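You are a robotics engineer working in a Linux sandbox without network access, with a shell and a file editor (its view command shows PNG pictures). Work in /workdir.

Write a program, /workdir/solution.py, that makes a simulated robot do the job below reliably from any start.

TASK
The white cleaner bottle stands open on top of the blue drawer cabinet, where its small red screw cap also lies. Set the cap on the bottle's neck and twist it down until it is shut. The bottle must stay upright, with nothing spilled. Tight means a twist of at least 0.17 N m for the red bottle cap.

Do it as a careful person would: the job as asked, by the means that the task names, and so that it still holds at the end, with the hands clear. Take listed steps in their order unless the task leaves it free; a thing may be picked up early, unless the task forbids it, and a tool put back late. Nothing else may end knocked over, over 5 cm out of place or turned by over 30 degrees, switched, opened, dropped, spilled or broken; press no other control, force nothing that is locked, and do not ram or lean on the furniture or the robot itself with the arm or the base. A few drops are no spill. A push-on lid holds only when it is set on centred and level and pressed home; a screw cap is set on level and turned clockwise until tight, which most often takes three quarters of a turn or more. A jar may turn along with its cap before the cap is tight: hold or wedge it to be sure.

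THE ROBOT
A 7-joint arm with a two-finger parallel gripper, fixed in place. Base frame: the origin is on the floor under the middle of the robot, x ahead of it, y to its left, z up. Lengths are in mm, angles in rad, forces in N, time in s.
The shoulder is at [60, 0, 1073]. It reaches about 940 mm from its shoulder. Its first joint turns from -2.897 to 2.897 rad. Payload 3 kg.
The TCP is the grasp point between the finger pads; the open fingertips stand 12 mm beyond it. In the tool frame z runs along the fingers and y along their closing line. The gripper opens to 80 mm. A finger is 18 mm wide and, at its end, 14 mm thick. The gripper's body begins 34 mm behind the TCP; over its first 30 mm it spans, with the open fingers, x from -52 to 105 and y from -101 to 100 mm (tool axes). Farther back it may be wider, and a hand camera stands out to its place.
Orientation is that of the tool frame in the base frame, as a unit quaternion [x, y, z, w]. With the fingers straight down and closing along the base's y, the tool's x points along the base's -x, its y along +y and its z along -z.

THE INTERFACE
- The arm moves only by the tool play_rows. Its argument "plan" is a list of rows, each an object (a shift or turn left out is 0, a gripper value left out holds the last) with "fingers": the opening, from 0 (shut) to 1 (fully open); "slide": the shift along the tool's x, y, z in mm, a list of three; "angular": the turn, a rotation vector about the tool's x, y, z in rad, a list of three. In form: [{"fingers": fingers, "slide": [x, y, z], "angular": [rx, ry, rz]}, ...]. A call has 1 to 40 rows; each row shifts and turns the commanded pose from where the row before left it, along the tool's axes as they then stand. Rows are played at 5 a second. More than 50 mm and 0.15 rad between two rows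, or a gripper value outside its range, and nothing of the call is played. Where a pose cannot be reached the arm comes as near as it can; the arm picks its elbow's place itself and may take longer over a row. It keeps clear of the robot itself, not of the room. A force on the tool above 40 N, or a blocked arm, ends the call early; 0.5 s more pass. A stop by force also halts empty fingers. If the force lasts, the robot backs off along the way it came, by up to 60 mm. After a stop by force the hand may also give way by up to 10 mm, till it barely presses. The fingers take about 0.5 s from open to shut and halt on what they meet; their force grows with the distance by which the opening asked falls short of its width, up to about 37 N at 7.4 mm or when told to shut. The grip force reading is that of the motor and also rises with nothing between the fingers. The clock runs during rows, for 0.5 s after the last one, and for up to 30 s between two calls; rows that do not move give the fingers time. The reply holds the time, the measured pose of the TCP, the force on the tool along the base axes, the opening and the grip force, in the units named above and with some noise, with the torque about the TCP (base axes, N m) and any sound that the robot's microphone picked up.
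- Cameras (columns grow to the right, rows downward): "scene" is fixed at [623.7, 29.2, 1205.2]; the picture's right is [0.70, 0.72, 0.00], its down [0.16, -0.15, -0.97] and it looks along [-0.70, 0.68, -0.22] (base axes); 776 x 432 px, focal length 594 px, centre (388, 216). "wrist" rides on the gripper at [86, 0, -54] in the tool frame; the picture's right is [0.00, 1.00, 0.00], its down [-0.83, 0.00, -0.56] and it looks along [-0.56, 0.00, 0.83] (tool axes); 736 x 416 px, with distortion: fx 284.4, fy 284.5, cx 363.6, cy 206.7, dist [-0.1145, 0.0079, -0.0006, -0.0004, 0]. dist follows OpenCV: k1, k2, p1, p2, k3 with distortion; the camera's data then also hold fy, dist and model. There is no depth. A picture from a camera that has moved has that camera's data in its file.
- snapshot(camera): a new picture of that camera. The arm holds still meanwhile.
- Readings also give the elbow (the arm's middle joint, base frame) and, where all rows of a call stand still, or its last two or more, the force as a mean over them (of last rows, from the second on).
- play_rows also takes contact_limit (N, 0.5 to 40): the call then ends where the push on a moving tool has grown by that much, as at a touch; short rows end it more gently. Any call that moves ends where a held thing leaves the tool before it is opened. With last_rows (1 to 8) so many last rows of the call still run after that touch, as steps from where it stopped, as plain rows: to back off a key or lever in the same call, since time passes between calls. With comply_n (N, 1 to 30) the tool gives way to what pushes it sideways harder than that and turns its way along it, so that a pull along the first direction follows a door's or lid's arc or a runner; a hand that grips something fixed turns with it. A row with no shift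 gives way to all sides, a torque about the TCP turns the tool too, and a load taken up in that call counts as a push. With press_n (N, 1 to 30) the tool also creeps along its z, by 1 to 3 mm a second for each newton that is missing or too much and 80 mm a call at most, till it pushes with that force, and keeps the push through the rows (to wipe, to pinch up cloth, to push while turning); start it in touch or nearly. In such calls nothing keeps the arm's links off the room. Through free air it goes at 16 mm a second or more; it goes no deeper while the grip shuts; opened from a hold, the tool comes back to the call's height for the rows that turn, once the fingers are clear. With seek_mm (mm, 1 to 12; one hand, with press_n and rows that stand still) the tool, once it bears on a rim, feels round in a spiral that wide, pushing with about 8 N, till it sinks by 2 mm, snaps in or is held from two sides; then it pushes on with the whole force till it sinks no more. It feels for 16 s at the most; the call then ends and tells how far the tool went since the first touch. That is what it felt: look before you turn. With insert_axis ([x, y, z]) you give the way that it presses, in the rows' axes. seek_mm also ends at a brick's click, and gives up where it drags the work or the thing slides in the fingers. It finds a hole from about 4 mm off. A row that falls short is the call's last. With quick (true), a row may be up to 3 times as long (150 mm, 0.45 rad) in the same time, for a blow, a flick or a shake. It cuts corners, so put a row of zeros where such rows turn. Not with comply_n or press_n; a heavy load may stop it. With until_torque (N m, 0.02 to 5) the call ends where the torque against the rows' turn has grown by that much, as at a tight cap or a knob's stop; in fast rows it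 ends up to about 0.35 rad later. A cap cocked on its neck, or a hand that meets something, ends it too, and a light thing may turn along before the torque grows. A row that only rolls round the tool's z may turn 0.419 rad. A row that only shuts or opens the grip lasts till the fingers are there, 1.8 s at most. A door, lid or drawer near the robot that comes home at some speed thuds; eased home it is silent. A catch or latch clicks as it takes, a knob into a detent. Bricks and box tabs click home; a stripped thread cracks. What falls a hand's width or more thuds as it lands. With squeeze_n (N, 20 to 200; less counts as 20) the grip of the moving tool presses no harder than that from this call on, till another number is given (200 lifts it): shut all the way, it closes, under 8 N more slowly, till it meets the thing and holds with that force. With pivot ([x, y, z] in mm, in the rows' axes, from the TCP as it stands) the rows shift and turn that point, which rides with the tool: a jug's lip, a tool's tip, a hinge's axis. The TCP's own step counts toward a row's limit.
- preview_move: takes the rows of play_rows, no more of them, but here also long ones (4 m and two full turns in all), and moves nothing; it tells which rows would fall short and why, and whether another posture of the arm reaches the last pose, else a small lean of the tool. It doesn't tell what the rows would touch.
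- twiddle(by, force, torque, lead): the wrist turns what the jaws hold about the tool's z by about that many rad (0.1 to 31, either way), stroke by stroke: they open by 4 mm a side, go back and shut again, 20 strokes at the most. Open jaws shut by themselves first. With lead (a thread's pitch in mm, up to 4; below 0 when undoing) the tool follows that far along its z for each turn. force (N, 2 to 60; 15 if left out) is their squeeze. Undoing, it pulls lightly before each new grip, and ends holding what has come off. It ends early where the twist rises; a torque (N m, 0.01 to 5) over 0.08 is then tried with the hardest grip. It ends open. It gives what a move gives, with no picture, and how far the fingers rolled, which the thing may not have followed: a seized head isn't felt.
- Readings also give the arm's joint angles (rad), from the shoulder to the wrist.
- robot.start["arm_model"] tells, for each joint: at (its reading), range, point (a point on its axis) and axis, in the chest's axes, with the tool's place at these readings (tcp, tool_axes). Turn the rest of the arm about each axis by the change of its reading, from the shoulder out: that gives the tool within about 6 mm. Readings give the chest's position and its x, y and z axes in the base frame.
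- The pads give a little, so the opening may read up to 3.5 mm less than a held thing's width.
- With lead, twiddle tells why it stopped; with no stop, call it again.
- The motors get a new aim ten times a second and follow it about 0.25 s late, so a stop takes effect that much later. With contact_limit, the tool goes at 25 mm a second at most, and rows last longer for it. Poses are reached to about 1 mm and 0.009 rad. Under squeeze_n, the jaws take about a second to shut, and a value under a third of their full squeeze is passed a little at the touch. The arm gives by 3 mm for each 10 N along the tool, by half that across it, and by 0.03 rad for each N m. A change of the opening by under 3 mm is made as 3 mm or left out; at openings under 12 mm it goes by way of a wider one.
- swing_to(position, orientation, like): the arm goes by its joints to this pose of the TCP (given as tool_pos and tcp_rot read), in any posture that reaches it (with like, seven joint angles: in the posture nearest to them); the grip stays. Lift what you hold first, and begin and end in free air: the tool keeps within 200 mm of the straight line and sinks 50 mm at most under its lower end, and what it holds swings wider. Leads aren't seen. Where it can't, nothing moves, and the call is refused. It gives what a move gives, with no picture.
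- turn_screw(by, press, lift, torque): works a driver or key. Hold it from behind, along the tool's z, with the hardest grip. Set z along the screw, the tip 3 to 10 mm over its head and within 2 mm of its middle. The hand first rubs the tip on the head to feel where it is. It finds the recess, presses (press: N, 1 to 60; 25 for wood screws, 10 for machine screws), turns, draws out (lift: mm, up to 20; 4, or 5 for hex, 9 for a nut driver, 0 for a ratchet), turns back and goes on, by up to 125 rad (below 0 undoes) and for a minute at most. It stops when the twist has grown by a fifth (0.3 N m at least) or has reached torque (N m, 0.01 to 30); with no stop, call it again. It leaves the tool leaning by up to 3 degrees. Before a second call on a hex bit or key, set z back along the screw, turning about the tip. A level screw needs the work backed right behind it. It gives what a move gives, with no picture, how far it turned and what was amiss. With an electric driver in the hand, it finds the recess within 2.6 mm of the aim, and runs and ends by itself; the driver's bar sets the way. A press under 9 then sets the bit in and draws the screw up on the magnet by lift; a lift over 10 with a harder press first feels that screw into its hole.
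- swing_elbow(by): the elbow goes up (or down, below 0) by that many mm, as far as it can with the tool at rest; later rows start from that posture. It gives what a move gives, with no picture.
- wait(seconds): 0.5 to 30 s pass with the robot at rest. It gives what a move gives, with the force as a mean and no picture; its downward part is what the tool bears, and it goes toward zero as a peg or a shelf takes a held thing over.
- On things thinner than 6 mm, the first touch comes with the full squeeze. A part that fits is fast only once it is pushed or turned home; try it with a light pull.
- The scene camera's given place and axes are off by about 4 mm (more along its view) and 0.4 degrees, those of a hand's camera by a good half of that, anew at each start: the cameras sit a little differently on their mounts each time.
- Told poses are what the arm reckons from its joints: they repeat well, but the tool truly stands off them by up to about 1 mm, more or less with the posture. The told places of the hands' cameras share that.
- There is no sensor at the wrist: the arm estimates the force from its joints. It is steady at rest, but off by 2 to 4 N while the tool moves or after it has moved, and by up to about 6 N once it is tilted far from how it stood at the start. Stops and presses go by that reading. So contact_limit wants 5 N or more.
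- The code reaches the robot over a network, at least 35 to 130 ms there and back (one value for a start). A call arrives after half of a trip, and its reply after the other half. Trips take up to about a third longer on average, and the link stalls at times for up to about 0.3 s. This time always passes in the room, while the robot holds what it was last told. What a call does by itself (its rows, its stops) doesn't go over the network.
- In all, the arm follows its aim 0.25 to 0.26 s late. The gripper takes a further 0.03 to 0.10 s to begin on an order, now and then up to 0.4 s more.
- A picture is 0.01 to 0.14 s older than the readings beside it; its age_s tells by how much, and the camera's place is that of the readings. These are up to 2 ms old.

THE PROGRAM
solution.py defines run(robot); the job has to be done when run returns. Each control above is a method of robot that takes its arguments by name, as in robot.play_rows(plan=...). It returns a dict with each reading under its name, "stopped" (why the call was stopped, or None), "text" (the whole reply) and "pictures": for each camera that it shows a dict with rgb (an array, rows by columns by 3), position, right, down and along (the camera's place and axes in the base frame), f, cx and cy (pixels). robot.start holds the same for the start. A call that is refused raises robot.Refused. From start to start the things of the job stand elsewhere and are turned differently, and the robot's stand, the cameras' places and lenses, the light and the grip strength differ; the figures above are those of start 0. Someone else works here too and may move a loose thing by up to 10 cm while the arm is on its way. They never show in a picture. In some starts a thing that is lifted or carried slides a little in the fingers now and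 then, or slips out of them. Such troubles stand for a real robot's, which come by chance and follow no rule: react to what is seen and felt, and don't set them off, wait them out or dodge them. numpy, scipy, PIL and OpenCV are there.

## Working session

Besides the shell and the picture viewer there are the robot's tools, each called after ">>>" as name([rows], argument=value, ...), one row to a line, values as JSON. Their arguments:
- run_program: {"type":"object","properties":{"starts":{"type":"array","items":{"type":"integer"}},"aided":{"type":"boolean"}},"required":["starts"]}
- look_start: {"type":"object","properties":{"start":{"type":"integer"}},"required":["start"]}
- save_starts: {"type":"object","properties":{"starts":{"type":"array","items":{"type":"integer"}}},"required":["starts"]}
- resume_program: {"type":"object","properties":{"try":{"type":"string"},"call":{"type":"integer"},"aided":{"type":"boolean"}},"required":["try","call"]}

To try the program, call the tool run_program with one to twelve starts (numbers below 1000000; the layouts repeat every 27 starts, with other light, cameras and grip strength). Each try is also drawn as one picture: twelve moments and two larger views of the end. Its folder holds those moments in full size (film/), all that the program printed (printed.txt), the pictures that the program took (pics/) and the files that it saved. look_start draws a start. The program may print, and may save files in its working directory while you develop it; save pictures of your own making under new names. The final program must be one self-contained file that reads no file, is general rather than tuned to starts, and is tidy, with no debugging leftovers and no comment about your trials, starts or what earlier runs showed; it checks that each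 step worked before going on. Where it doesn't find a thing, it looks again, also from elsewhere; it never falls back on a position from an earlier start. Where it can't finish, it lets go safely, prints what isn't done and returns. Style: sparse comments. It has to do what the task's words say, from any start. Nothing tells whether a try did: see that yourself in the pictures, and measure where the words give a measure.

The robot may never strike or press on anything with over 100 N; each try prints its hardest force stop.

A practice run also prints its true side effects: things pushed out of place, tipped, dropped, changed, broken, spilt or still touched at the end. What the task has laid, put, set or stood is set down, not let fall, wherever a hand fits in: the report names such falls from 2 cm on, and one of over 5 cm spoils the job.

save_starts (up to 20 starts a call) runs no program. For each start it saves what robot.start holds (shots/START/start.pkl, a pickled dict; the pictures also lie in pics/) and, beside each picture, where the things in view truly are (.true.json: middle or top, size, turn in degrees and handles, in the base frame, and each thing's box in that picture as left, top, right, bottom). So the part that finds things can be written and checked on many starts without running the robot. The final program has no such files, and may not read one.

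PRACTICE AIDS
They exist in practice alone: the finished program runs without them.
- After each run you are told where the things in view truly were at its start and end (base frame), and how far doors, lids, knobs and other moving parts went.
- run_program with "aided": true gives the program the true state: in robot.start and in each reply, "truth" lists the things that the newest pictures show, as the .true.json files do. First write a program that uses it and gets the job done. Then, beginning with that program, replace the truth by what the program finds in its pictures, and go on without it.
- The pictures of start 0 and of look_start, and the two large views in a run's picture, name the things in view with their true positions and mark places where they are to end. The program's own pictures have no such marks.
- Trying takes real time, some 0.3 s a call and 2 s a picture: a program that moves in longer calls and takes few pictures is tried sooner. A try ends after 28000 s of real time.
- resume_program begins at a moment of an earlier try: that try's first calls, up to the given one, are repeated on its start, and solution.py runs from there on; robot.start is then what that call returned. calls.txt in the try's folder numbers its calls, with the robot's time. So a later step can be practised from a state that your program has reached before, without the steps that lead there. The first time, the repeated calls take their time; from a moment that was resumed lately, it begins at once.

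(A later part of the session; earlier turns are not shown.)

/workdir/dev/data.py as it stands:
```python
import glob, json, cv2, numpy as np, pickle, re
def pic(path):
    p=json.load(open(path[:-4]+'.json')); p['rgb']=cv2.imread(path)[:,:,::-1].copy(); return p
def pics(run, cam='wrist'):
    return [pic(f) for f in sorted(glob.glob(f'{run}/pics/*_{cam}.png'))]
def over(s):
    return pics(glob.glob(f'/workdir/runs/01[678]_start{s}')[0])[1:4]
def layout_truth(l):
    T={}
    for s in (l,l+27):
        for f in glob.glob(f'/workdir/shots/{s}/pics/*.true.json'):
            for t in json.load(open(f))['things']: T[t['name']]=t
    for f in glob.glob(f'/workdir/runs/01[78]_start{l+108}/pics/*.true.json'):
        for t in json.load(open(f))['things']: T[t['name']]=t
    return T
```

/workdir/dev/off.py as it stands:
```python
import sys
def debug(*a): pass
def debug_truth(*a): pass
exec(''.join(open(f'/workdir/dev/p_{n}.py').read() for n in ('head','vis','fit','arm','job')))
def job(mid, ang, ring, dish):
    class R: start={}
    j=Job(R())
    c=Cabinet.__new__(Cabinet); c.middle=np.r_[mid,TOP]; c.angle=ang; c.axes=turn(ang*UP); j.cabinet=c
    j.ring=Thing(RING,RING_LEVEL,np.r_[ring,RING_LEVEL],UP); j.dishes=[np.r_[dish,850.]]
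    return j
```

```bash
cd /workdir && cat -n dev/p_job.py | sed -n 1,420p
```

```text
     1	
     2	
     3	def hand_points(gap):
     4	    parts = [*fingers(gap),
     5	             block((-23, 23), (-102, 102), (-85, -34), 14), block((-33, 33), (-102, 108), (-104, -80), 14),
     6	             block((-53, -22), (-23, 23), (-86, -43), 12),
     7	             block((70, 108), (-22, 22), (-88, -46), 12), block((25, 75), (-12, 12), (-105, -70), 14)]
     8	    parts += [circle(np.array([0, 0, -z]), UP, 50 if z < 150 else 66, 20) for z in range(100, 301, 25)]
     9	    parts += [circle(np.array([-42, -42, -z]), UP, 32, 14) for z in (105, 130, 155)]
    10	    return np.vstack(parts)
    11	
    12	
    13	HAND = hand_points(80 * OPEN)
    14	
    15	
    16	def lowest(tilt):
    17	    """The lowest level of the TCP at which the hand stays clear of the cabinet."""
    18	    return TOP + (np.where(HAND[:, 2] < -20, 5.0, 1.7) - HAND @ attitude(0.0, tilt)[2]).max()
    19	
    20	
    21	def wrist_joint(pose):
    22	    """Roughly where the joint behind the hand is, and its axis."""
    23	    along = attitude(*pose[1:])[:, 2]
    24	    flange = pose[0] - 207 * along
    25	    axis = unit(np.cross(along, SHOULDER - flange))
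    26	    return flange + 88 * np.cross(axis, along), axis
    27	
    28	
    29	def cylinder_distance(points, centre, radius, top):
    30	    aside, above = np.linalg.norm(points[:, :2] - centre[:2], axis=1) - radius, points[:, 2] - top
    31	    return (np.hypot(np.maximum(aside, 0), np.maximum(above, 0)) + np.minimum(np.maximum(aside, above), 0)).min()
    32	
    33	
    34	def in_reach(pose):
    35	    """Whether the wrist stays within the arm's length, at the pose and lifted from it."""
    36	    return all(np.linalg.norm(wrist_joint(at_level(pose, level))[0] - SHOULDER) < 700 for level in (pose[0][2], TRAVEL))
    37	
    38	
    39	def lean(axis, yaw):
    40	    """How far the hand has to tilt to stand an axis upright."""
    41	    return np.arctan2(axis @ bearing(yaw), axis[2])
    42	
    43	
    44	class NeckSearch:
    45	    """The odds of where, about its reckoned place, the cap will drop on the neck."""
    46	
    47	    def __init__(self, yaw):
    48	        self.offsets = grid((0, 0), yaw, (12, 5), 0.25, 0).reshape(-1, 3)
    49	        self.along, across, _ = (self.offsets @ turn(yaw * UP)).T
    50	        self.odds = np.exp(-np.hypot(self.along / 1.5, across / 0.5))
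    51	        self.hint = 1.0
    52	
    53	    def chances(self, offset):
    54	        return np.exp(-np.sum((self.offsets - offset)[:, :2] ** 2, 1) ** 2)
    55	
    56	    def aim(self):
    57	        return max(self.offsets, key=lambda offset: self.chances(offset) @ (self.odds * self.hint))
    58	
    59	    def missed(self, offset, sight):
    60	        """A cap on the rim that seems too low or high is nearer to the camera, or farther, than was thought."""
    61	        self.odds *= 1 - 0.95 * self.chances(offset)
    62	        slope = sight[2] / np.linalg.norm(sight[:2])
    63	        self.hint = 0.03 + np.exp(-((offset[2] - ON_RIM - slope * self.along) / 0.7) ** 2)
    64	        debug("miss", offset, slope, (offset[2] - ON_RIM) / slope)
    65	
    66	
    67	class Unfinished(Exception):
    68	    pass
    69	
    70	
    71	class Job:
    72	    def __init__(self, robot):
    73	        self.robot, self.arm = robot, Arm(robot)
    74	        self.mount = np.zeros(6)
    75	        self.views, self.things, self.dishes = [], [], []
    76	        self.cabinet = self.cap = self.ring = None
    77	        self.held = None  # the cap's middle in the tool frame
    78	        self.level_tilt = 0.0  # the tool's tilt that holds it upright
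    79	        self.border = self.free_load = 0.0
    80	        self.home = None  # where the bottle is kept once the cap is on
    81	
    82	    # Looking
    83	
    84	    def snapshot(self):
    85	        view = View(self.robot.snapshot(camera="wrist")["pictures"]["wrist"], self.mount)
    86	        for finger in fingers(self.arm.state["finger_gap"]):
    87	            view.hidden |= view.mask(self.arm.place + finger @ self.arm.axes.T, 8)
    88	        return view
    89	
    90	    def note(self, view, fit, thing, size, level, tolerance):
    91	        """Adds a sighting to `thing`, or starts a new one if it lies elsewhere now."""
    92	        debug("note", size, fit.centre, fit.axis, len(fit.planes), fit.border, fit.error, thing and thing.centre)
    93	        tolerance += np.linalg.norm(fit.centre - view.told_place) / 100
    94	        if thing is None or np.linalg.norm(fit.centre - thing.centre) > tolerance or abs(fit.axis @ thing.axis) < 0.9:
    95	            debug("NEW THING", size, fit.centre, fit.axis, fit.error, thing and thing.centre)
    96	            thing = Thing(size, level, fit.centre, fit.axis)
    97	        if not thing.sightings:
    98	            self.things.append(thing)
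    99	        thing.sightings.append((view, fit))
   100	        return thing
   101	
   102	    def look_for_cap(self, view, tolerance):
   103	        self.views.append(view)
   104	        guess, score = self.cabinet.spot_cap([view])
   105	        fit = self.cap and trace_cap(view, self.cap.centre, self.cap.axis)
   106	        if not fit and score > 35:
   107	            fit = trace_loose_cap(view, guess, self.cap.axis if self.cap else UP)
   108	        if fit:
   109	            self.cap = self.note(view, fit, self.cap, CAP, resting_level(fit.axis), tolerance)
   110	            self.cap.axis = top_end(view, fit.centre, fit.axis)
   111	        return bool(fit)
   112	
   113	    def look_for_ring(self, view, tolerance):
   114	        cover = self.cap and self.cap.centre if self.held is None else self.cap_centre()
   115	        guess, score = self.cabinet.spot_ring([view], cover)
   116	        fit = score > 7 and self.ring and trace_ring(view, self.ring.centre)
   117	        if not fit and score > 7:
   118	            fit = trace_ring(view, guess)
   119	        if fit:
   120	            self.ring = self.note(view, fit, self.ring, RING, RING_LEVEL, tolerance)
   121	        return bool(fit)
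   122	
   123	    def look(self, view=None, tolerance=3.0):
   124	        """Updates the cap on the cabinet and the bottle; returns which of the two were seen."""
   125	        view = view or self.snapshot()
   126	        seen = self.held is None and self.look_for_cap(view, tolerance), self.look_for_ring(view, tolerance)
   127	        adjust(self.mount, self.things)
   128	        debug("look", self.mount, self.cap and self.cap.centre, self.ring and self.ring.centre)
   129	        return seen
   130	
   131	    def find_cabinet(self):
   132	        guesses = [guess for picture in self.robot.start["pictures"].values()
   133	                   for guess in cap_guesses(View(picture, np.zeros(6)))]
   134	        angles = [azimuth(centre) for _, centre in sorted(guesses, key=lambda guess: guess[0])[:2]]
   135	        angles += [min(azimuth(self.arm.place), 1.5) - offset for offset in (0.0, 0.6)]
   136	        self.arm.leave_mast()
   137	        for angle in angles:
   138	            place = np.r_[SHOULDER[:2], 1200] + 380 * bearing(angle)
   139	            pose = (place, self.arm.pose[1], 0.0)
   140	            if not (self.arm.can_reach(pose) and self.arm.move(pose)):
   141	                continue
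   142	            views = []
   143	            for wrist in (0.7, 0.0, -0.7):
   144	                self.arm.move((place, yaw_for(place, wrist), 0.0))
   145	                views.append(self.snapshot())
   146	            cabinet = Cabinet(views, place + 270 * bearing(angle))
   147	            if cabinet.score > 0.6:
   148	                self.cabinet = cabinet
   149	                for view in views:
   150	                    self.look(view, tolerance=12.0)
   151	                return
   152	        raise Unfinished("the cabinet was not found")
   153	
   154	    def stand_over(self, point, level, wrist):
   155	        place = self.open_spot(point, level)
   156	        self.travel((place, yaw_for(place, wrist), 0.0))
   157	
   158	    def search(self, found):
   159	        """Looks down on the cabinet from further places until `found` holds."""
   160	        for offset in [(0, 100), (-150, 150), (150, 150), (0, -100), (0, 250), (-150, -100), (150, -100)]:
   161	            for wrist in (0.9, -0.9):
   162	                if found():
   163	                    return True
   164	                self.stand_over(self.cabinet.middle + self.cabinet.axes @ [*offset, 0], 1090, wrist)
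   165	                self.look(tolerance=12.0)
   166	        return found()
   167	
   168	    def calibrate(self):
   169	        """Views the bottle's ring from three sides, which tells how the camera sits on the hand."""
   170	        if not self.search(lambda: self.ring is not None):
   171	            raise Unfinished("the bottle was not found")
   172	        sightings = []
   173	        for wrist in (-1.0, 0.0, 1.0, 0.4, -0.6, -1.6, -0.2):
   174	            self.stand_over(self.ring.centre, 1025, wrist)
   175	            if self.look(tolerance=12.0)[1]:
   176	                sightings.append(self.ring)
   177	            if sightings.count(self.ring) >= 3:
   178	                return
   179	        raise Unfinished("the bottle's neck could not be made out")
   180	
   181	    def find_ring(self):
   182	        old, count = self.ring, len(self.ring.sightings)
   183	        if not self.search(lambda: self.ring is not old or len(old.sightings) > count):
   184	            raise Unfinished("the bottle was lost from view")
   185	
   186	    def find_dish(self):
   187	        """The hand keeps clear both of where the dish stood at first and of where it was seen last."""
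   188	        spots = [self.cabinet.spot_dish(views) for views in (self.views[:6], self.views[-5:])]
   189	        debug("dish", spots)
   190	        self.dishes = [centre for centre, score in spots if score > 0.08]
   191	
   192	    # Moving about
   193	
   194	    def open_spot(self, point, level):
   195	        """The nearest place where the upright hand can turn freely."""
   196	        place = np.r_[point[:2], level]
   197	        place -= max(self.cabinet.local(place)[1] - HOUSING[1] + 135, 0) * self.cabinet.axes[:, 1]
   198	        return place - max(np.linalg.norm((place - SHOULDER)[:2]) - 745, 0) * bearing(azimuth(place))
   199	
   200	    def way(self, pose):
   201	        """Waypoints to a pose above the things, turning the hand only where it has room."""
   202	        place, yaw, tilt = self.arm.pose
   203	        place[2] = max(place[2], TRAVEL)
   204	        if abs(pose[1] - yaw) + abs(pose[2] - tilt) < 0.15 and np.linalg.norm((pose[0] - place)[:2]) < 20:
   205	            return [pose]
   206	        return [(self.open_spot(place, place[2]), yaw, 0.0), (self.open_spot(pose[0], pose[0][2]), pose[1], 0.0), pose]
   207	
   208	    def rise(self):
   209	        return self.arm.place[2] > TRAVEL - 3 or self.arm.move(at_level(self.arm.pose, TRAVEL), step=20.0)
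   210	
   211	    def travel(self, pose):
   212	        return self.rise() and self.arm.move(*self.way(pose), step=35.0 if self.held is None else 20.0)
   213	
   214	    def clearance(self, pose):
   215	        """The least distance of hand and wrist to the housing and, on a straight way down, to the things."""
   216	        joint, axis = wrist_joint(pose)
   217	        wrist = np.vstack([circle(joint + side * axis, axis, 55, 16) for side in range(-90, 91, 30)])
   218	        points = np.vstack([pose[0] + HAND @ attitude(*pose[1:]).T, wrist])
   219	        distances = [self.cabinet.housing_distance(points).min(), wrist[:, 2].min() - TOP - 30]
   220	        if pose[0][2] < RING_LEVEL:
   221	            distances += [cylinder_distance(points, self.ring.centre, BOTTLE[0], TOP + 124),
   222	                          cylinder_distance(points, self.ring.centre, RING[0], TOP + BOTTLE[1])]
   223	            distances += [cylinder_distance(points, dish, DISH[0] + 4, TOP + DISH[1]) for dish in self.dishes]
   224	        return min(distances)
   225	
   226	    def first_reachable(self, options):
   227	        """The cheapest of the (cost, pose) options that the arm can get to."""
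   228	        for cost, pose in sorted(options, key=lambda option: option[0])[:25]:
   229	            debug("option", cost, pose, self.clearance(pose))
   230	            if self.arm.can_reach(*self.way(at_level(pose, TRAVEL)), pose):
   231	                return pose
   232	        return None
   233	
   234	    def stroke(self, tilt):
   235	        """The yaw from which the hand can turn clockwise on the bottle, and how far."""
   236	        place = self.ring.centre + (SHUT + GRIP) * UP
   237	        poses = [(place, yaw, tilt) for yaw in yaw_for(place, WRISTS)]
   238	        labels, count = ndimage.label([in_reach(pose) and self.clearance(pose) > 12 for pose in poses])
   239	        if not count:
   240	            return None, 0.0
   241	        free = WRISTS[labels == np.bincount(labels)[1:].argmax() + 1]
   242	        first = np.clip(-STROKE / 2 - 0.2, free[0], max(free[-1] - STROKE, free[0]))
   243	        return yaw_for(place, first), min(free[-1] - first, STROKE)
   244	
   245	    def tilt_costs(self):
   246	        spans = {tilt: self.stroke(tilt)[1] for tilt in TILTS}
   247	        return {tilt: 25 * abs(tilt) + 15 * max(1.3 - span, 0) for tilt, span in spans.items() if span > 0.3}
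   248	
   249	    # Fetching the cap
   250	
   251	    def upright_grasps(self):
   252	        """Grasps whose tilt also suits the turning on the bottle, each with its cost."""
   253	        for tilt, cost in self.tilt_costs().items():
   254	            place = np.r_[self.cap.centre[:2], max(CAP_LEVEL + GRIP, lowest(tilt))]
   255	            for yaw in yaw_for(place, WRISTS):
   256	                yield cost, (place, yaw, tilt)
   257	
   258	    def righting_grasps(self):
   259	        """Grasps of a fallen cap, costed by how far from upright it would be once the hand has tilted."""
   260	        centre, axis = self.cap.centre, self.cap.axis
   261	        yaws = yaw_for(centre, WRISTS)
   262	        if not axis[2]:
   263	            heading = np.arctan2(axis[1], axis[0]) + np.pi * np.arange(-1, 5)
   264	            yaws = heading[(heading > yaws.min()) & (heading < yaws.max())]
   265	        for yaw, tilt in itertools.product(yaws, np.r_[TILTS, TILT_RANGE[0], 0.78]):
   266	            place = centre - 7.5 * attitude(yaw, tilt)[:, 2]
   267	            gain = TILT_RANGE[1] - tilt if axis[2] or lean(axis, yaw) > 0 else tilt - TILT_RANGE[0]
   268	            cost = 4 * tilt - (60 if axis[2] else 20) * gain  # a low camera sees which end is open
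   269	            yield cost, (np.r_[place[:2], max(place[2], lowest(tilt))], yaw, tilt)
   270	
   271	    def plan_grasp(self):
   272	        options = []
   273	        for cost, pose in self.upright_grasps() if self.cap.axis[2] > 0 else self.righting_grasps():
   274	            room = self.clearance(pose) if in_reach(pose) else 0
   275	            bottle_unseen = (self.ring.centre - pose[0]) @ bearing(pose[1]) > 40
   276	            if room > 3:
   277	                cost += 200 / min(room, 25) + abs(pose[1] - yaw_for(pose[0], -0.4)) + 3 * bottle_unseen
   278	                options.append((cost, pose))
   279	        return self.first_reachable(options)
   280	
   281	    def pick(self):
   282	        """One go at grasping the cap; gives up early if something does not lie as it was planned for."""
   283	        if not self.search(lambda: self.cap is not None):
   284	            raise Unfinished("the cap was not found on the cabinet")
   285	        self.find_dish()
   286	        self.rise()
   287	        cap, axis, ring, pose = self.cap, self.cap.axis, self.ring, self.plan_grasp()
   288	        if pose is None:
   289	            raise Unfinished("there is no room to grasp the cap")
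   290	        offset, level = pose[0] - cap.centre, pose[0][2] + CLOTH * (self.cabinet.cloth_share(cap.centre) > 0)
   291	        self.travel(at_level(pose, TRAVEL))
   292	        self.arm.grip(OPEN)
   293	        for height in (45.0, 0.0, None):
   294	            if not self.look()[0]:
   295	                self.cap = None
   296	            if self.arm.place[2] > RING_LEVEL:
   297	                self.find_dish()
   298	            if self.cap is not cap or cap.axis @ axis < 0.98 or self.ring is not ring or self.clearance(pose) < 1:
   299	                return False
   300	            if height is None:
   301	                return self.close_on_cap()
   302	            if not self.arm.move(at_level((cap.centre + offset, *pose[1:]), level + height), step=5.0, contact_limit=8):
   303	                return False
   304	
   305	    def close_on_cap(self):
   306	        """Shuts the fingers; the pictures before and after tell how the cap shifted as they did."""
   307	        before, cap, self.cap = self.views[-1], self.cap, None
   308	        self.arm.grip(0.0)
   309	        after = self.snapshot()
   310	        before.hidden |= after.hidden
   311	        across = self.arm.axes[:, 1]
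   312	        centred = cap.centre - (cap.centre - self.arm.place) @ across * across
   313	        still = trace(before, cap.centre, cap.axis, CAP, UP, reach=0, limit=1.5)
   314	        shifted = still and trace(after, centred, cap.axis, CAP, np.cross(across, UP), border=still.border, limit=1.5)
   315	        debug("held", (cap.centre - self.arm.place) @ self.arm.axes, still and still.border, shifted and ((shifted.centre - cap.centre) @ self.arm.axes, shifted.error), self.arm.state["finger_gap"])
   316	        if not (shifted and self.arm.holding):
   317	            self.arm.grip(OPEN)
   318	            return False
   319	        self.border = still.border
   320	        self.hold(shifted.centre, cap.axis)
   321	        return True
   322	
   323	    def hold(self, centre, axis):
   324	        place, yaw, tilt = self.arm.pose
   325	        self.held = (centre - place) @ self.arm.axes
   326	        self.level_tilt = tilt + (np.pi if axis[2] < -0.9 else lean(axis, yaw))
   327	
   328	    def cap_centre(self):
   329	        return self.arm.place + self.arm.axes @ self.held
   330	
   331	    def cap_axis(self):
   332	        return self.arm.axes @ attitude(0.0, self.level_tilt)[2]
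   333	
   334	    def cap_pose(self, centre, yaw, tilt=None):
   335	        """The pose that holds the cap at `centre`, upright unless another tilt is given."""
   336	        tilt = self.level_tilt if tilt is None else tilt
   337	        return centre - attitude(yaw, tilt) @ self.held, yaw, tilt
   338	
   339	    def check_hold(self, view):
   340	        """Follows any sliding in the fingers; returns whether the cap is still well held."""
   341	        centre, axis, across = self.cap_centre(), self.cap_axis(), self.arm.axes[:, 1]
   342	        fit = self.arm.holding and trace(view, centre, axis, CAP, [4 * UP, across], 0.1 * across,
   343	                                         reach=26, border=self.border, limit=1.5)
   344	        debug("hold", fit and (fit.centre[2] - centre[2], (fit.centre - centre) @ across, np.cross(axis, fit.axis) @ across, fit.error, len(fit.planes)), self.arm.state["finger_gap"])
   345	        if not fit:
   346	            return False
   347	        if fit.axis @ axis < np.cos(0.06): debug("SWING")
   348	        if abs(fit.centre[2] - centre[2]) > 1.5: debug("SLIP")
   349	        self.hold(np.r_[centre[:2], fit.centre[2]], fit.axis if fit.axis @ axis < np.cos(0.06) else axis)
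   350	        return True
   351	
   352	    def resting_poses(self):
   353	        """Poses that set the held cap down as nearly upright as the hand can tilt, each with its cost."""
   354	        tilt = np.clip(self.level_tilt, *TILT_RANGE)
   355	        level = resting_level(turn([0, self.level_tilt - tilt, 0]) @ UP)
   356	        for spot in grid(self.cabinet.middle, self.cabinet.angle, (280, 350), 70.0, level).reshape(-1, 3):
   357	            cloth = self.cabinet.cloth_share(spot)
   358	            for yaw in yaw_for(spot, WRISTS[2:-2:3]):
   359	                pose = self.cap_pose(spot, yaw, tilt)
   360	                pose = at_level(pose, max(pose[0][2], lowest(tilt)) + CLOTH * (cloth > 0))
   361	                poses = [pose, (pose[0], yaw, TILT_RANGE[0])]
   362	                room = min(map(self.clearance, poses)) if all(map(in_reach, poses)) else 0
   363	                if room > 10:
   364	                    remote = np.linalg.norm(self.cabinet.local(spot)) / 50
   365	                    yield abs(yaw - yaw_for(spot, -0.8)) + remote + 5 * (0 < cloth < 1) - min(room, 50) / 5, pose
   366	
   367	    def put_down(self):
   368	        """Sets a held cap back on the cabinet and opens the fingers."""
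   369	        if self.arm.holding:
   370	            self.rise()
   371	            pose = self.first_reachable(self.resting_poses())
   372	            if pose is None:
   373	                raise Unfinished("there is no room to put the cap down")
   374	            level = pose[0][2]
   375	            above = at_level(pose, level + 25)
   376	            if self.travel(at_level(pose, TRAVEL)) and self.arm.move(above, step=5.0, contact_limit=8):
   377	                self.arm.move(at_level(pose, max(level - 4, lowest(pose[2]) - 1)), step=2.0, contact_limit=6)
   378	                axis = self.cap_axis()
   379	                axis = UP * np.sign(axis[2]) if abs(axis[2]) > 0.6 else unit(axis * [1, 1, 0])
   380	                self.cap = Thing(CAP, resting_level(axis), np.r_[self.cap_centre()[:2], resting_level(axis)], axis)
   381	                debug("put", self.cap_centre(), self.cap_axis(), self.arm.state["stopped"])
   382	                debug_truth(self)
   383	        self.arm.ease_open()
   384	        self.held = None
   385	        self.rise()
   386	
   387	    # Setting it on the neck
   388	
   389	    def hover(self):
   390	        """Brings the cap down to just above the neck, watching both; returns the yaw, or None."""
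   391	        for _ in range(6):
   392	            ring, (yaw, _) = self.ring, self.stroke(self.level_tilt)
   393	            if yaw is None:
   394	                return None
   395	            self.travel(at_level(self.cap_pose(ring.centre, yaw), TRAVEL))
   396	            for height in (18.0, 6.0, None):
   397	                view = self.snapshot()
   398	                if not self.check_hold(view):
   399	                    return None
   400	                if not self.look(view)[1]:
   401	                    self.find_ring()
   402	                    break
   403	                if self.ring is not ring:
   404	                    break
   405	                if height is None:
   406	                    return yaw
   407	                self.arm.move(self.cap_pose(ring.centre + (ON_RIM + height) * UP, yaw), step=10.0)
   408	        return None
   409	
   410	    def touch_down(self, target, yaw):
   411	        """Lowers the cap till it bears on something."""
   412	        self.arm.settle(self.cap_pose(target + (ON_RIM + 4) * UP, yaw))
   413	        self.free_load = self.arm.load
   414	        for _ in range(3):
   415	            self.arm.move(self.cap_pose(target + (SHUT - 3) * UP, yaw), step=2.0, contact_limit=6)
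   416	            debug("touch", target - self.ring.centre, self.cap_centre() - self.ring.centre, self.arm.state["wrist_force"], self.arm.state["stopped"])
   417	            if self.cap_centre()[2] < target[2] + ON_RIM + 2:
   418	                break
   419	
   420	    def seat(self):
```

```bash
cd /workdir && cat -n dev/p_job.py | sed -n 420,640p; cat dev/p_dbg.py dev/p_flip.py dev/p_neck.py; cat dev/sum.py; cat dev/show.sh; cat dev/lib.py
```

```text
   420	    def seat(self):
   421	        """Lowers the cap on the neck; where it lands on the rim, it is lifted and tried close by."""
   422	        yaw = self.hover()
   423	        if yaw is None:
   424	            return False
   425	        ring, search = self.ring, NeckSearch(yaw)
   426	        for _ in range(14):
   427	            self.touch_down(ring.centre + search.aim(), yaw)
   428	            view = self.snapshot()
   429	            if not self.check_hold(view):
   430	                return False
   431	            if self.cap_centre()[2] < ring.centre[2] + SHUT + 6:
   432	                return True
   433	            if not self.look(view)[1] or self.ring is not ring:
   434	                return False
   435	            search.missed(self.cap_centre() - ring.centre, view.told_place - self.cap_centre())
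   436	            self.arm.move(at_level(self.arm.pose, self.arm.place[2] + 5), step=3.0)
   437	        return False
   438	
   439	    # Screwing it down
   440	
   441	    def hold_on_bottle(self, centre, axis):
   442	        """Cap and bottle are one now, and centred between the fingers."""
   443	        self.hold(centre, axis)
   444	        self.held[1] = 0.0
   445	        self.ring.centre[:2] = self.cap_centre()[:2]
   446	
   447	    def press(self, force):
   448	        """Sets the press on the cap in small steps, centring anew as the arm bends; returns whether it holds."""
   449	        for _ in range(18):
   450	            missing = force - self.arm.load
   451	            aside = (self.ring.centre - self.cap_centre()) * [1, 1, 0]
   452	            if abs(missing) < 1.5 and np.linalg.norm(aside) < 0.6:
   453	                break
   454	            target = self.cap_centre() + 0.7 * aside - np.clip(0.4 * missing, -2.0, 2.0) * UP
   455	            self.arm.play(self.arm.rows([self.cap_pose(target, self.arm.pose[1])], 0.8) + [{}])
   456	            debug("press", force, self.cap_centre() - self.ring.centre, self.cap_axis()[:2], self.arm.state["wrist_force"], self.arm.state["wrist_torque"], self.arm.state["finger_gap"], self.arm.state["finger_force"], self.arm.state["stopped"])
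   457	            if force > self.arm.load and self.cap_centre()[2] < self.ring.centre[2] + SHUT - 4.5:
   458	                return False
   459	        return self.arm.holding
   460	
   461	    def twist(self, angle):
   462	        """Turns the cap clockwise about its own axis."""
   463	        done = self.arm.play([{"angular": (-self.arm.axes[2] * angle / 10).tolist()}] * 10, pivot=self.held.tolist())
   464	        debug("twist", round(angle, 2), self.cap_centre() - self.ring.centre, self.cap_axis()[:2], self.arm.state["wrist_force"], self.arm.state["wrist_torque"], self.arm.state["finger_gap"], self.arm.state["finger_force"], self.arm.state["stopped"])
   465	        return done
   466	
   467	    def feel_twist(self, angle):
   468	        """Twists and returns the torque; its reading has an offset, so only what fades at rest counts."""
   469	        if not self.twist(angle):
   470	            return 0.0
   471	        strained = self.arm.state["wrist_torque"][2]
   472	        self.arm.wait(7.0)
   473	        self.arm.wait(1.0)
   474	        debug("gauge", strained - self.arm.state["wrist_torque"][2], np.linalg.norm((self.cap_centre() - self.ring.centre)[:2]), self.arm.state["wrist_force"])
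   475	        debug_truth(self)
   476	        return strained - self.arm.state["wrist_torque"][2]
   477	
   478	    def release(self):
   479	        """Takes the press off and opens; a bottle that has crept away is eased back first."""
   480	        self.press(self.free_load + 1)
   481	        debug_truth(self)
   482	        astray = (self.home - self.ring.centre) * [1, 1, 0]
   483	        if np.linalg.norm(astray) > 5:
   484	            self.ring.centre += astray
   485	            self.arm.move(self.cap_pose(self.cap_centre() + astray, self.arm.pose[1]), step=1.0, contact_limit=8)
   486	            debug("HOME", astray, self.arm.state["wrist_force"], self.arm.state["stopped"])
   487	            debug_truth(self)
   488	        self.arm.ease_open()
   489	        self.held = None
   490	
   491	    def inspect(self):
   492	        """Finds the capped bottle again; returns the cap's height over the ring, or None."""
   493	        view = self.snapshot()
   494	        middle = self.ring.centre + (SHUT + 7) / 2 * UP
   495	        for guess in (middle, self.cabinet.spot_cap([view], middle[2])[0]):
   496	            both = trace(view, guess, UP, (CAP[0], SHUT + 9), SIDEWAYS, reach=20, limit=2.0)
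   497	            ring = both and trace_ring(view, np.r_[both.centre[:2], self.ring.centre[2]], reach=0)
   498	            cap = ring and trace(view, ring.centre + SHUT * UP, UP, CAP, 10 * UP,
   499	                                 reach=5, facing=(-1.1, -0.4), border=self.border, limit=1.5)
   500	            debug("inspect", both and both.error, ring and (ring.centre - self.ring.centre, ring.error), cap and (cap.centre[2] - ring.centre[2], cap.error))
   501	            if cap:
   502	                self.ring.centre = ring.centre
   503	                return cap.centre[2] - ring.centre[2]
   504	        return None
   505	
   506	    def is_capped(self):
   507	        """Whether a lost cap has dropped on the neck."""
   508	        self.stand_over(self.ring.centre, 1025, 0.0)
   509	        return self.inspect() is not None
   510	
   511	    def find_capped(self):
   512	        height = self.inspect()
   513	        for wrist in (0.0, -1.0, 1.0):
   514	            if height is None:
   515	                self.stand_over(self.ring.centre, 1040, wrist)
   516	                height = self.inspect()
   517	        if height is None:
   518	            raise Unfinished("the cap was not seen on the bottle")
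   519	        return height
   520	
   521	    def over_cap(self):
   522	        """Brings the open hand to the start of a stroke, above the cap; returns the stroke's length."""
   523	        costs = self.tilt_costs()
   524	        if not costs:
   525	            raise Unfinished("there is no room to turn the cap")
   526	        tilt = min(costs, key=costs.get)
   527	        yaw, span = self.stroke(tilt)
   528	        pose = (self.ring.centre + (SHUT + GRIP + 27) * UP, yaw, tilt)
   529	        if abs(tilt - self.arm.pose[2]) > 0.05 or np.linalg.norm((pose[0] - self.arm.place)[:2]) > 15:
   530	            self.travel(at_level(pose, TRAVEL))
   531	        self.arm.move(at_level(self.arm.pose, pose[0][2]), pose, step=15.0)
   532	        return span
   533	
   534	    def regrip(self):
   535	        """Takes hold of the cap again at the start of a stroke; returns the stroke's length."""
   536	        for _ in range(4):
   537	            span = self.over_cap()
   538	            height = self.find_capped()
   539	            if np.linalg.norm((self.ring.centre - self.arm.place)[:2]) < 10:
   540	                break
   541	        else:
   542	            raise Unfinished("the bottle does not stay in place")
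   543	        _, yaw, tilt = self.arm.pose
   544	        centre = self.ring.centre + np.clip(height, SHUT, SHUT + 3) * UP
   545	        pose = (centre + (GRIP + 4 * abs(tilt)) * UP, yaw, tilt)
   546	        if self.arm.move(at_level(pose, pose[0][2] + 20), pose, step=5.0, contact_limit=8):
   547	            self.arm.settle(pose)
   548	            self.free_load = self.arm.load
   549	            self.arm.grip(0.0)
   550	        if not self.arm.holding:
   551	            raise Unfinished("the cap could not be gripped on the bottle")
   552	        self.hold_on_bottle(centre, UP)
   553	        return span
   554	
   555	    def tighten(self, span):
   556	        """Turns in strokes until the cap has felt tight three times; returns the last torque felt.
   557	
   558	        Pressing down keeps the bottle from turning along.
   559	        """
   560	        turned = torque = tight = 0
   561	        debug_truth(self)
   562	        for _ in range(60):
   563	            free = turned < FREE_TURN
   564	            if span < 0.15 or not self.press(LIGHT_PRESS if free else PRESS):
   565	                self.release()
   566	                span = self.regrip()
   567	                continue
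   568	            step = min(span, 0.5 if free else 0.15 if torque > 0.12 else 0.3)
   569	            span, turned = span - step, turned + step
   570	            debug("turned", turned)
   571	            if free:
   572	                self.twist(step)
   573	                continue
   574	            torque = self.feel_twist(step)
   575	            tight += torque >= TIGHT
   576	            if tight == 3:
   577	                self.release()
   578	                return torque
   579	            if np.linalg.norm((self.cap_centre() - self.ring.centre)[:2]) > 1.2:
   580	                span = 0.0
   581	        raise Unfinished("the cap is on the bottle but did not come tight")
   582	
   583	    def set_cap(self):
   584	        """Gets the cap on the neck and ends holding it there; returns how far the hand can turn."""
   585	        for _ in range(25):
   586	            if self.cap is None and self.is_capped():
   587	                return self.regrip()
   588	            if not self.pick():
   589	                self.rise()
   590	            elif self.cap_axis()[2] > 0.9 and self.seat():
   591	                self.hold_on_bottle(self.ring.centre + SEATED * UP, self.cap_axis())
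   592	                return self.stroke(self.level_tilt)[1]
   593	            else:
   594	                self.put_down()
   595	        raise Unfinished("the cap could not be set on the bottle")
   596	
   597	    def do(self):
   598	        self.find_cabinet()
   599	        self.calibrate()
   600	        span = self.set_cap()
   601	        self.home = self.cabinet.within(self.ring.centre, BOTTLE[0] + 12)
   602	        torque = self.tighten(span)
   603	        self.arm.move(at_level(self.arm.pose, self.arm.place[2] + 25), step=10.0)
   604	        if self.find_capped() > SHUT + 2:
   605	            raise Unfinished("the cap turned tight but does not look fully down")
   606	        return torque
   607	
   608	    def let_go(self):
   609	        if self.held is not None:
   610	            self.put_down() if self.home is None else self.release()
   611	        if self.cabinet is not None:
   612	            self.travel((self.open_spot(self.arm.place, 1120), self.arm.pose[1], 0.0))
   613	
   614	
   615	def run(robot):
   616	    job = Job(robot)
   617	    try:
   618	        print(f"The cap is on the bottle and tight, at about {job.do():.2f} N m.")
   619	    except (Unfinished, robot.Refused) as trouble:
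   620	        print("Not done:", trouble)
   621	    try:
   622	        job.let_go()
   623	    except (Unfinished, robot.Refused) as trouble:
   624	        print("The hand could not be taken clear:", trouble)


_log = open("debug.txt", "w")
def debug(*items):
    def fmt(x):
        if isinstance(x, np.ndarray): return str(np.round(x, 3 if abs(x).max(initial=0) < 10 else 2).tolist())
        if isinstance(x, (float, np.floating)): return f"{x:.3f}"
        if isinstance(x, (tuple, list)): return "(" + " ".join(map(fmt, x)) + ")"
        return str(x)
    _log.write(" ".join(map(fmt, items)) + "\n"); _log.flush()
_play = Arm.play
def _logged(self, rows, **options):
    done = _play(self, rows, **options)
    if not done: debug("STOP", self.state["t"], self.place, self.state["stopped"], [l[:150] for l in self.state["text"].split("\n") if "reach" in l], self.state["joint angles"])
    return done
Arm.play = _logged
_snap = Job.snapshot
def _snapped(self):
    r = self.robot.snapshot(camera="wrist")
    class R:
        def snapshot(s, camera): return r
    real, self.robot = self.robot, R()
    view = _snap(self); self.robot = real
    debug("PIC", self.arm.state["t"], self.arm.pose, self.arm.state["joint angles"][6], [(t["name"][:7], t["centre"], t.get("tilt")) for t in r.get("truth", []) if t["name"] in ("cleaner bottle", "red bottle cap", "steel dish")])
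    return view
Job.snapshot = _snapped

def debug_truth(job):
    if "truth" not in job.robot.start: return
    r = job.robot.snapshot(camera="wrist")
    t = {x["name"]: x for x in r.get("truth", [])}
    b, c = t.get("cleaner bottle"), t.get("red bottle cap")
    if b and c:
        rel = b["yaw"] - c["yaw"]
        if not hasattr(job, "_rel"): job._rel0 = job._rel = rel
        job._rel += (rel - job._rel + 90) % 360 - 90
        debug("TRUE rel", job._rel - job._rel0, "bottle", b["yaw"], b["centre"], b["tilt"], "cap", c["yaw"], c["centre"], c["tilt"])
    else: debug("TRUE none", c)

_calibrate = Job.calibrate
def _flip(self):
    _calibrate(self)
    while not self.pick():
        self.rise()
    self.rise()
    if self.arm.holding:
        keep = self.level_tilt
        self.level_tilt = keep + 0.0
        best = None
        for spot in grid(self.cabinet.middle, self.cabinet.angle, (140, 210), 70.0, TOP + 60).reshape(-1, 3):
            for yaw in yaw_for(spot, WRISTS[12:-12:4]):
                pose = (spot, yaw, 0.87)
                room = min(self.clearance(pose), 60) if in_reach(pose) else 0
                if best is None or room > best[0]:
                    best = (room, pose)
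        pose = best[1]
        self.travel(at_level(pose, TRAVEL))
        self.arm.move(pose, step=10.0)
        self.arm.play([{"angular": [0, 0.25, 0]}, {"angular": [0, 0.25, 0], "fingers": 1.0}, {}, {}], quick=True)
        self.arm.wait(2.0)
        debug("FLIPPED")
        debug_truth(self)
        self.arm.move(pose)
    self.held = self.cap = None
    self.rise()
Job.calibrate = _flip

_seat = Job.seat
def _drop(self):
    if hasattr(self, "_dropped"): return _seat(self)
    self._dropped = True
    if not _seat(self): return False
    self.arm.move(at_level(self.arm.pose, self.arm.place[2] + 6), step=2.0)
    self.arm.grip(OPEN)
    debug("DROPPED"); debug_truth(self)
    return False
Job.seat = _drop
import sys,glob,re
for d in sorted(glob.glob(f'/workdir/runs/{sys.argv[1]}_start*'),key=lambda d:int(d.split('start')[1])):
    try: L=open(d+'/debug.txt').read().split('\n')
    except Exception: print(d,'no log'); continue
    ev=[]; last={}
    for l in L:
        if l.startswith('PIC'):
            t=l.split()[1][:-4]
            for n,k in (('cleaner','B'),('red bot','C')):
                m=re.search(n+r' \((.*?)\) (\w+)',l)
                if m:
                    p=[float(x) for x in m.group(1).split()]
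                    if k=='B' or p[2]<816:
                        if k in last and (sum((a-b)**2 for a,b in zip(p,last[k][0]))>64 or abs(int(m.group(2))-last[k][1])>30): ev.append(f'[{k}@{t}s>{p[0]:.0f},{p[1]:.0f} t{m.group(2)}]')
                        last[k]=(p,int(m.group(2)))
        elif l.startswith('held'): ev.append('G')
        elif l.startswith('put'): ev.append('P')
        elif l.startswith('NEW') and 'None' not in l: ev.append('new'+('C' if '16' in l[:28] else 'B'))
        elif l.startswith('SLIP'): ev.append('s')
        elif l.startswith('SWING'): ev.append('w')
        elif l.startswith('hold None') or l.startswith('hold False'): ev.append('LOST')
        elif l.startswith('touch'): ev.append('t%.0f'%float(re.findall(r'\[(.*?)\]',l)[1].split(',')[2]))
        elif l.startswith('gauge'): ev.append('g'+'/'.join(x[:-1].replace('0.','.') for x in l.split()[1:3]))
        elif l.startswith('HOME'): ev.append('H')
        elif l.startswith('TRUE rel'): ev.append('(%.0f)'%float(l.split()[2])) if ev[-1][0]=='g' else None
        elif l.startswith('inspect'): ev.append('|' if not l.endswith('None') else '|?')
        elif l.startswith('STOP') and 'force on the tool changed' not in l: ev.append('STOP('+l[20:90].split(']')[1][:45]+')')
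    print(d.split('/')[-1][4:],' '.join(ev),open(d+'/printed.txt').read().replace('The cap is on the bottle and tight, at about','OK').strip()[:200])
grep -v '^note\|^look' $1/debug.txt | sed 's/stopped in row \([0-9]*\): the force on the tool changed.*got/touch@\1/; s/\.000//g; s/(steel d ([^)]*) [0-9]*)//' | cut -c1-${2:-200}
import numpy as np, cv2, pickle
from scipy.spatial.transform import Rotation as Rot

def down(yaw, tilt=0.0):
    x = np.array([np.cos(yaw), np.sin(yaw), 0]); z = np.array([0, 0, -1.0])
    return np.column_stack([x, np.cross(z, x), z]) @ Rot.from_rotvec([0, tilt, 0]).as_matrix()

class Arm:
    def __init__(s, robot):
        s.robot = robot; s.r = robot.start; s.n = 0; s.log = []
    @property
    def p(s): return np.array(s.r['tool_pos'], float)
    @property
    def R(s): return Rot.from_quat(s.r['tcp_rot']).as_matrix()
    def show(s, tag, full=False):
        r = s.r
        e = Rot.from_matrix(s.R).as_euler('ZYX', degrees=True); e[2] = e[2] % 360 - 180; e = e.round(1).tolist()
        print(tag, 't', r['t'], 'p', r['tool_pos'], 'e', e, 'F', r['wrist_force'], 'T', r['wrist_torque'], 'gap', r['finger_gap'], r['finger_force'], 'q7', r['joint angles'][6], 'stop', (r['stopped'] or '')[:60])
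        extra = [l for l in r['text'].split('\n') if not l.startswith(('t:', 'tool_pos', 'tcp_rot', 'wrist_', 'finger_', 'joint', 'elbow', 'chest', 'mean force', 'stopped'))]
        if extra: print('    ', extra)
        if full: print(r['text'], list(r.keys()), list(r.get('pictures', {})))
    def play(s, plan, **kw):
        s.r = s.robot.play_rows(plan=plan, **kw); return s.r
    def rows(s, p, R, step=40, turn=0.13, fingers=None):
        p0, R0 = s.p, s.R
        rv = Rot.from_matrix(R0.T @ R).as_rotvec(); d = np.asarray(p) - p0
        n = int(max(1, np.ceil(np.linalg.norm(d) / step), np.ceil(np.linalg.norm(rv) / turn)))
        out = []
        for i in range(n):
            Ri = R0 @ Rot.from_rotvec(rv * i / n).as_matrix()
            row = {'slide': (Ri.T @ d / n).tolist(), 'angular': (rv / n).tolist()}
            if fingers is not None: row['fingers'] = fingers
            out.append(row)
        return out
    def go(s, p, R, step=40, turn=0.13, fingers=None, **kw):
        rows = s.rows(p, R, step, turn, fingers)
        for i in range(0, len(rows), 40): s.play(rows[i:i + 40], **kw)
        return s.r
    def snap(s, cam='wrist', tag=''):
        r = s.robot.snapshot(camera=cam)
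        s.log.append((tag, cam, r['pictures'][cam], s.p, s.R, r.get('truth')))
        pickle.dump(s.log, open('log.pkl', 'wb'))
        return r
```

```bash
cd /workdir && ls runs | tail -40; cat dev/t_tilt.py; cat dev/t_loose.py
```

```text
029_start19
029_start20
029_start21
029_start23
029_start24
029_start7
030_start0
030_start1
030_start2
030_start25
031_start3
031_start4
032_start3
032_start4
033_start300
033_start301
033_start302
033_start303
033_start304
033_start305
033_start306
033_start307
033_start308
033_start309
033_start310
033_start311
034_start312
034_start313
034_start314
034_start315
034_start316
034_start317
034_start318
034_start319
034_start320
034_start321
034_start322
034_start323
035_start320
036_start320
import sys,glob,re,numpy as np
sys.path.insert(0,'/workdir/dev')
from off import *
from data import *
def views_of(d):
    V=[]
    for f in sorted(glob.glob(d+'/pics/*_wrist.png')):
        v=View(pic(f),np.zeros(6)); v.f=f; V.append(v)
    out=[]
    for l in open(d+'/debug.txt'):
        if not l.startswith('PIC'): continue
        mm=re.match(r'PIC (\S+) \(\[(.*?)\] (\S+) (\S+)\)',l)
        place=np.array([float(x) for x in mm.group(2).split(',')]); ax=attitude(float(mm.group(3)),float(mm.group(4)))
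        cam=place+ax@[86,0,-54]
        v=min(V,key=lambda v:np.linalg.norm(v.told_place-cam)+1000*hasattr(v,'t'))
        v.t=float(mm.group(1)); v.place=place; v.ax=ax
        c=re.search(r'red bot \((.*?)\) (\d+)',l); v.true=c and (np.array([float(x) for x in c.group(1).split()]),int(c.group(2)))
        for finger in fingers(48): v.hidden|=v.mask(place+finger@ax.T,8)
        out.append(v)
    return out
if __name__=='__main__':
  tiles=[]
  for v in views_of('/workdir/runs/030_start2'):
    if 110<v.t<143:
        g=v.true[0]
        a=[trace_resting(v,np.r_[g[:2],815],bearing(an),CAP) for an in np.arange(0,np.pi,0.4)]
        b=[trace(v,np.r_[g[:2],815],bearing(an),CAP,50*np.eye(3)[:2],[UP,0.5*bearing(an+np.pi/2)]) for an in np.arange(0,np.pi,0.4)]
        for x in (a,b):
            print(v.t,[(len(f.planes),round(f.error,2),np.round(f.centre-g)[:2].tolist(),np.round(f.axis,1).tolist()) for f in sorted(filter(None,x),key=lambda f:f.error-len(f.planes)/72)][:3])
        p=v.project(g).astype(int); im=cv2.imread(v.f); im=cv2.copyMakeBorder(im,100,100,100,100,0)
        tiles.append(cv2.resize(im[p[1]+20:p[1]+180,p[0]+20:p[0]+180],(320,320)))
  cv2.imwrite('/tmp/a.png',np.hstack(tiles))
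import sys
sys.path.insert(0,'/workdir/dev')
from t_tilt import *
from multiprocessing import Pool
def one(d):
    out=[]
    for v in views_of(d):
        if not v.true or np.linalg.norm(v.true[0]-v.place)<9.5 and v.place[2]>830: continue
        g,t=v.true
        if g[2]>820 and g[2]<940 or g[2]>950: continue
        if g[2]>940:
            if v.place[2]<1050: continue
            ray=g-v.told_place; g2=v.told_place+ray*(808-v.told_place[2])/ray[2]
            f=trace_loose_cap(v,g2,UP); out.append('n' if f is None else 'NECK!'); continue
        f=trace_loose_cap(v,g+[1,-1,0],UP)
        if f is None: out.append(f'-{v.place[2]:.0f}')
        else:
            ok=(abs(np.cos(np.radians(t)))>0.7)==bool(f.axis[2]) and np.linalg.norm((f.centre-g)[:2])<8
            out.append(('u' if f.axis[2] else 's') if ok else f'BAD({v.t},{t},{len(f.planes)},{f.error:.2f})')
    return d.split('/')[-1],' '.join(out)
with Pool(2) as p:
    for r in p.imap(one,sorted(glob.glob('/workdir/runs/03[01]_start*')+glob.glob('/workdir/runs/029_start*'))): print(*r)
```

```bash
cd /workdir && python dev/sum.py 034 | cut -c1-600; cat dev/off.py; grep PIC runs/034_start321/debug.txt | cut -c1-200 | sed -n 8,40p
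```

```text
start312 G t14 | | g.03/.86 (222) g.01/.24 (240) g.19/.39 (256) g.20/.40 (261) g.23/.49 (263) | OK 0.23 N m.
start313 G w t24 P [C@82s>285,546 t9] newC |? |? |? |? |? |? |? |? |? |? |? |? |? |? |? |? |? |? |? |? newC newC |? |? |? |? |? |? |? |? |? |? newC newC |? |? |? |? |? |? Not done: the cap could not be set on the bottle
start314 G t24 t14 | | g.03/.37 (234) g.10/.48 (251) g.21/.55 (262) g.24/.43 (263) g.26/.69 (264) | OK 0.26 N m.
start315 G t15 | | g.08/.36 (232) g.10/.47 (248) g.18/.38 (261) g.21/.68 (262) g.22/.61 (262) | OK 0.22 N m.
start316 G t24 t23 t24 t23 t23 t24 t24 t23 t24 t24 t14 | | g.03/.21 (230) g.09/1.09 (246) g.25/.73 (261) g.19/.54 (262) g.23/.82 (262) | OK 0.23 N m.
start317 G t23 t23 t14 | | g.02/.91 (229) g.06/.57 (246) g.23/.39 (262) g.21/.22 (261) g.20/.73 (262) | OK 0.20 N m.
start318 G t14 | | g.02/.30 (230) g.08/.29 (247) g.23/.54 (261) g.20/.15 (262) g.23/.44 (262) | OK 0.23 N m.
start319 G t24 t24 t15 H [B@118s>68,769 t0] | | g.28/.78 (233) g.03/.19 (241) g.18/.23 (258) g.22/.53 (262) | OK 0.22 N m.
start320 G t15 | | g.02/.36 (232) g.17/.28 (248) g.14/.14 (255) [B@213s>336,703 t0] | | g.41/1.45 (259) H [B@284s>321,703 t0] | g.21/.29 (262) g.19/.15 (263) | OK 0.19 N m.
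start321 G w t24 P [C@95s>264,743 t5] newC | |? |? | |? |? | |? |? |? |? | |? |? |? |? |? |? |? |? Not done: the cap was not seen on the bottle
start322 G w t24 t25 t15 [B@110s>115,720 t0] | | g.02/.66 (218) g.03/.20 (236) g.12/.12 (252) g.23/1.24 (262) | g.24/1.00 (263) g.23/.76 (263) | OK 0.23 N m.
start323 G t24 t15 | | g.02/.45 (234) g.11/.49 (251) g.29/.54 (262) H | g.25/.12 (262) g.24/.25 (263) | OK 0.24 N m.
import sys
def debug(*a): pass
def debug_truth(*a): pass
exec(''.join(open(f'/workdir/dev/p_{n}.py').read() for n in ('head','vis','fit','arm','job')))
def job(mid, ang, ring, dish):
    class R: start={}
    j=Job(R())
    c=Cabinet.__new__(Cabinet); c.middle=np.r_[mid,TOP]; c.angle=ang; c.axes=turn(ang*UP); j.cabinet=c
    j.ring=Thing(RING,RING_LEVEL,np.r_[ring,RING_LEVEL],UP); j.dishes=[np.r_[dish,850.]]
    return j
PIC 36.600 ([307.6, 636.1, 859.7] 6.844 -0.001) -2.335 ((cleaner (337.000 383.000 874.000) 0) (red bot (307.000 633.000 808.000) 0) (steel d (293.000 477.000 825.000) 0))
PIC 39.700 ([306.8, 634.6, 813.9] 6.843 0.000) -2.325 ((cleaner (337.000 383.000 874.000) 0) (red bot (307.000 633.000 808.000) 0) (steel d (293.000 477.000 825.000) 0))
PIC 41.200 ([306.9, 634.5, 814.0] 6.843 0.000) -2.325 ((cleaner (337.000 383.000 874.000) 0) (red bot (307.000 634.000 809.000) 0) (steel d (293.000 477.000 825.000) 0))
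PIC 50.100 ([335.9, 383.6, 1000.2] 3.991 0.003) 0.080 ((cleaner (337.000 383.000 874.000) 0) (red bot (335.000 383.000 995.000) 0) (steel d (293.000 477.000 825.000) 0))
PIC 51.500 ([335.9, 383.7, 981.1] 3.989 -0.005) 0.082 ((cleaner (337.000 383.000 874.000) 0) (red bot (335.000 383.000 976.000) 0) (steel d (293.000 477.000 825.000) 0))
PIC 53.000 ([336.5, 384.2, 969.3] 3.989 0.060) 0.087 ((cleaner (337.000 383.000 874.000) 0) (red bot (336.000 383.000 964.000) 4) (steel d (293.000 477.000 825.000) 0))
PIC 59.600 ([336.7, 384.1, 962.4] 3.989 0.058) 0.087 ((cleaner (337.000 383.000 874.000) 0) (red bot (336.000 383.000 957.000) 3) (steel d (293.000 477.000 825.000) 0))
PIC 95.600 ([258.1, 741.3, 999.8] 3.453 -0.002) 1.028 ((cleaner (337.000 383.000 874.000) 0) (red bot (264.000 743.000 811.000) 5) (steel d (293.000 477.000 825.000) 0))
PIC 99.500 ([263.8, 743.8, 1000.6] 3.445 -0.002) 1.028 ((cleaner (337.000 383.000 874.000) 0) (red bot (264.000 743.000 811.000) 5) (steel d (293.000 477.000 825.000) 0))
PIC 106.500 ([264.2, 743.5, 860.0] 3.445 -0.002) 1.037 ((cleaner (337.000 383.000 874.000) 0) (red bot (264.000 743.000 811.000) 5) (steel d (293.000 477.000 825.000) 0))
PIC 109.400 ([263.8, 744.2, 817.0] 3.445 -0.002) 1.042 ((cleaner (337.000 383.000 874.000) 0) (red bot (266.000 740.000 812.000) 10) (steel d (293.000 477.000 825.000) 0))
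PIC 116.200 ([303.5, 415.6, 1023.7] 4.177 -0.001) -0.007 ((cleaner (337.000 383.000 874.000) 0) (steel d (293.000 477.000 825.000) 0) (red bot (266.000 739.000 812.000) 9))
PIC 120.000 ([336.3, 384.8, 976.0] 3.987 -0.001) 0.098 ((cleaner (337.000 383.000 874.000) 0) (steel d (293.000 477.000 825.000) 0) (red bot (266.000 739.000 812.000) 9))
PIC 123.100 ([304.2, 416.1, 1039.5] 4.177 -0.003) -0.005 ((cleaner (337.000 383.000 874.000) 0) (steel d (293.000 477.000 825.000) 0) (red bot (266.000 739.000 812.000) 9))
PIC 127.100 ([336.8, 384.0, 976.3] 3.988 -0.002) 0.089 ((cleaner (337.000 383.000 874.000) 0) (steel d (293.000 477.000 825.000) 0) (red bot (266.000 739.000 812.000) 9))
PIC 130.200 ([303.7, 416.3, 1039.7] 4.175 0.000) 0.005 ((cleaner (337.000 383.000 874.000) 0) (steel d (293.000 477.000 825.000) 0) (red bot (266.000 739.000 812.000) 9))
PIC 134.100 ([337.6, 384.3, 976.5] 3.991 0.004) 0.087 ((cleaner (337.000 383.000 874.000) 0) (steel d (293.000 477.000 825.000) 0) (red bot (266.000 739.000 812.000) 9))
PIC 137.300 ([304.1, 416.5, 1040.9] 4.189 -0.000) -0.016 ((cleaner (337.000 383.000 874.000) 0) (steel d (293.000 477.000 825.000) 0) (red bot (266.000 739.000 812.000) 9))
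PIC 140.400 ([304.5, 416.8, 1039.8] 5.178 0.004) -0.997 ((cleaner (337.000 383.000 874.000) 0) (steel d (293.000 477.000 825.000) 0) (red bot (266.000 739.000 812.000) 9))
PIC 145.800 ([336.5, 384.6, 976.5] 3.993 0.002) 0.091 ((cleaner (337.000 383.000 874.000) 0) (steel d (293.000 477.000 825.000) 0) (red bot (266.000 739.000 812.000) 9))
PIC 148.900 ([304.7, 416.8, 1040.1] 4.182 -0.006) -0.003 ((cleaner (337.000 383.000 874.000) 0) (steel d (293.000 477.000 825.000) 0) (red bot (266.000 739.000 812.000) 9))
PIC 152.000 ([304.5, 416.6, 1040.3] 5.178 0.001) -0.995 ((cleaner (337.000 383.000 874.000) 0) (steel d (293.000 477.000 825.000) 0) (red bot (266.000 739.000 812.000) 9))
PIC 156.600 ([304.6, 415.7, 1040.1] 3.184 -0.002) 0.974 ((cleaner (337.000 383.000 874.000) 0) (steel d (293.000 477.000 825.000) 0) (red bot (266.000 739.000 812.000) 9))
```

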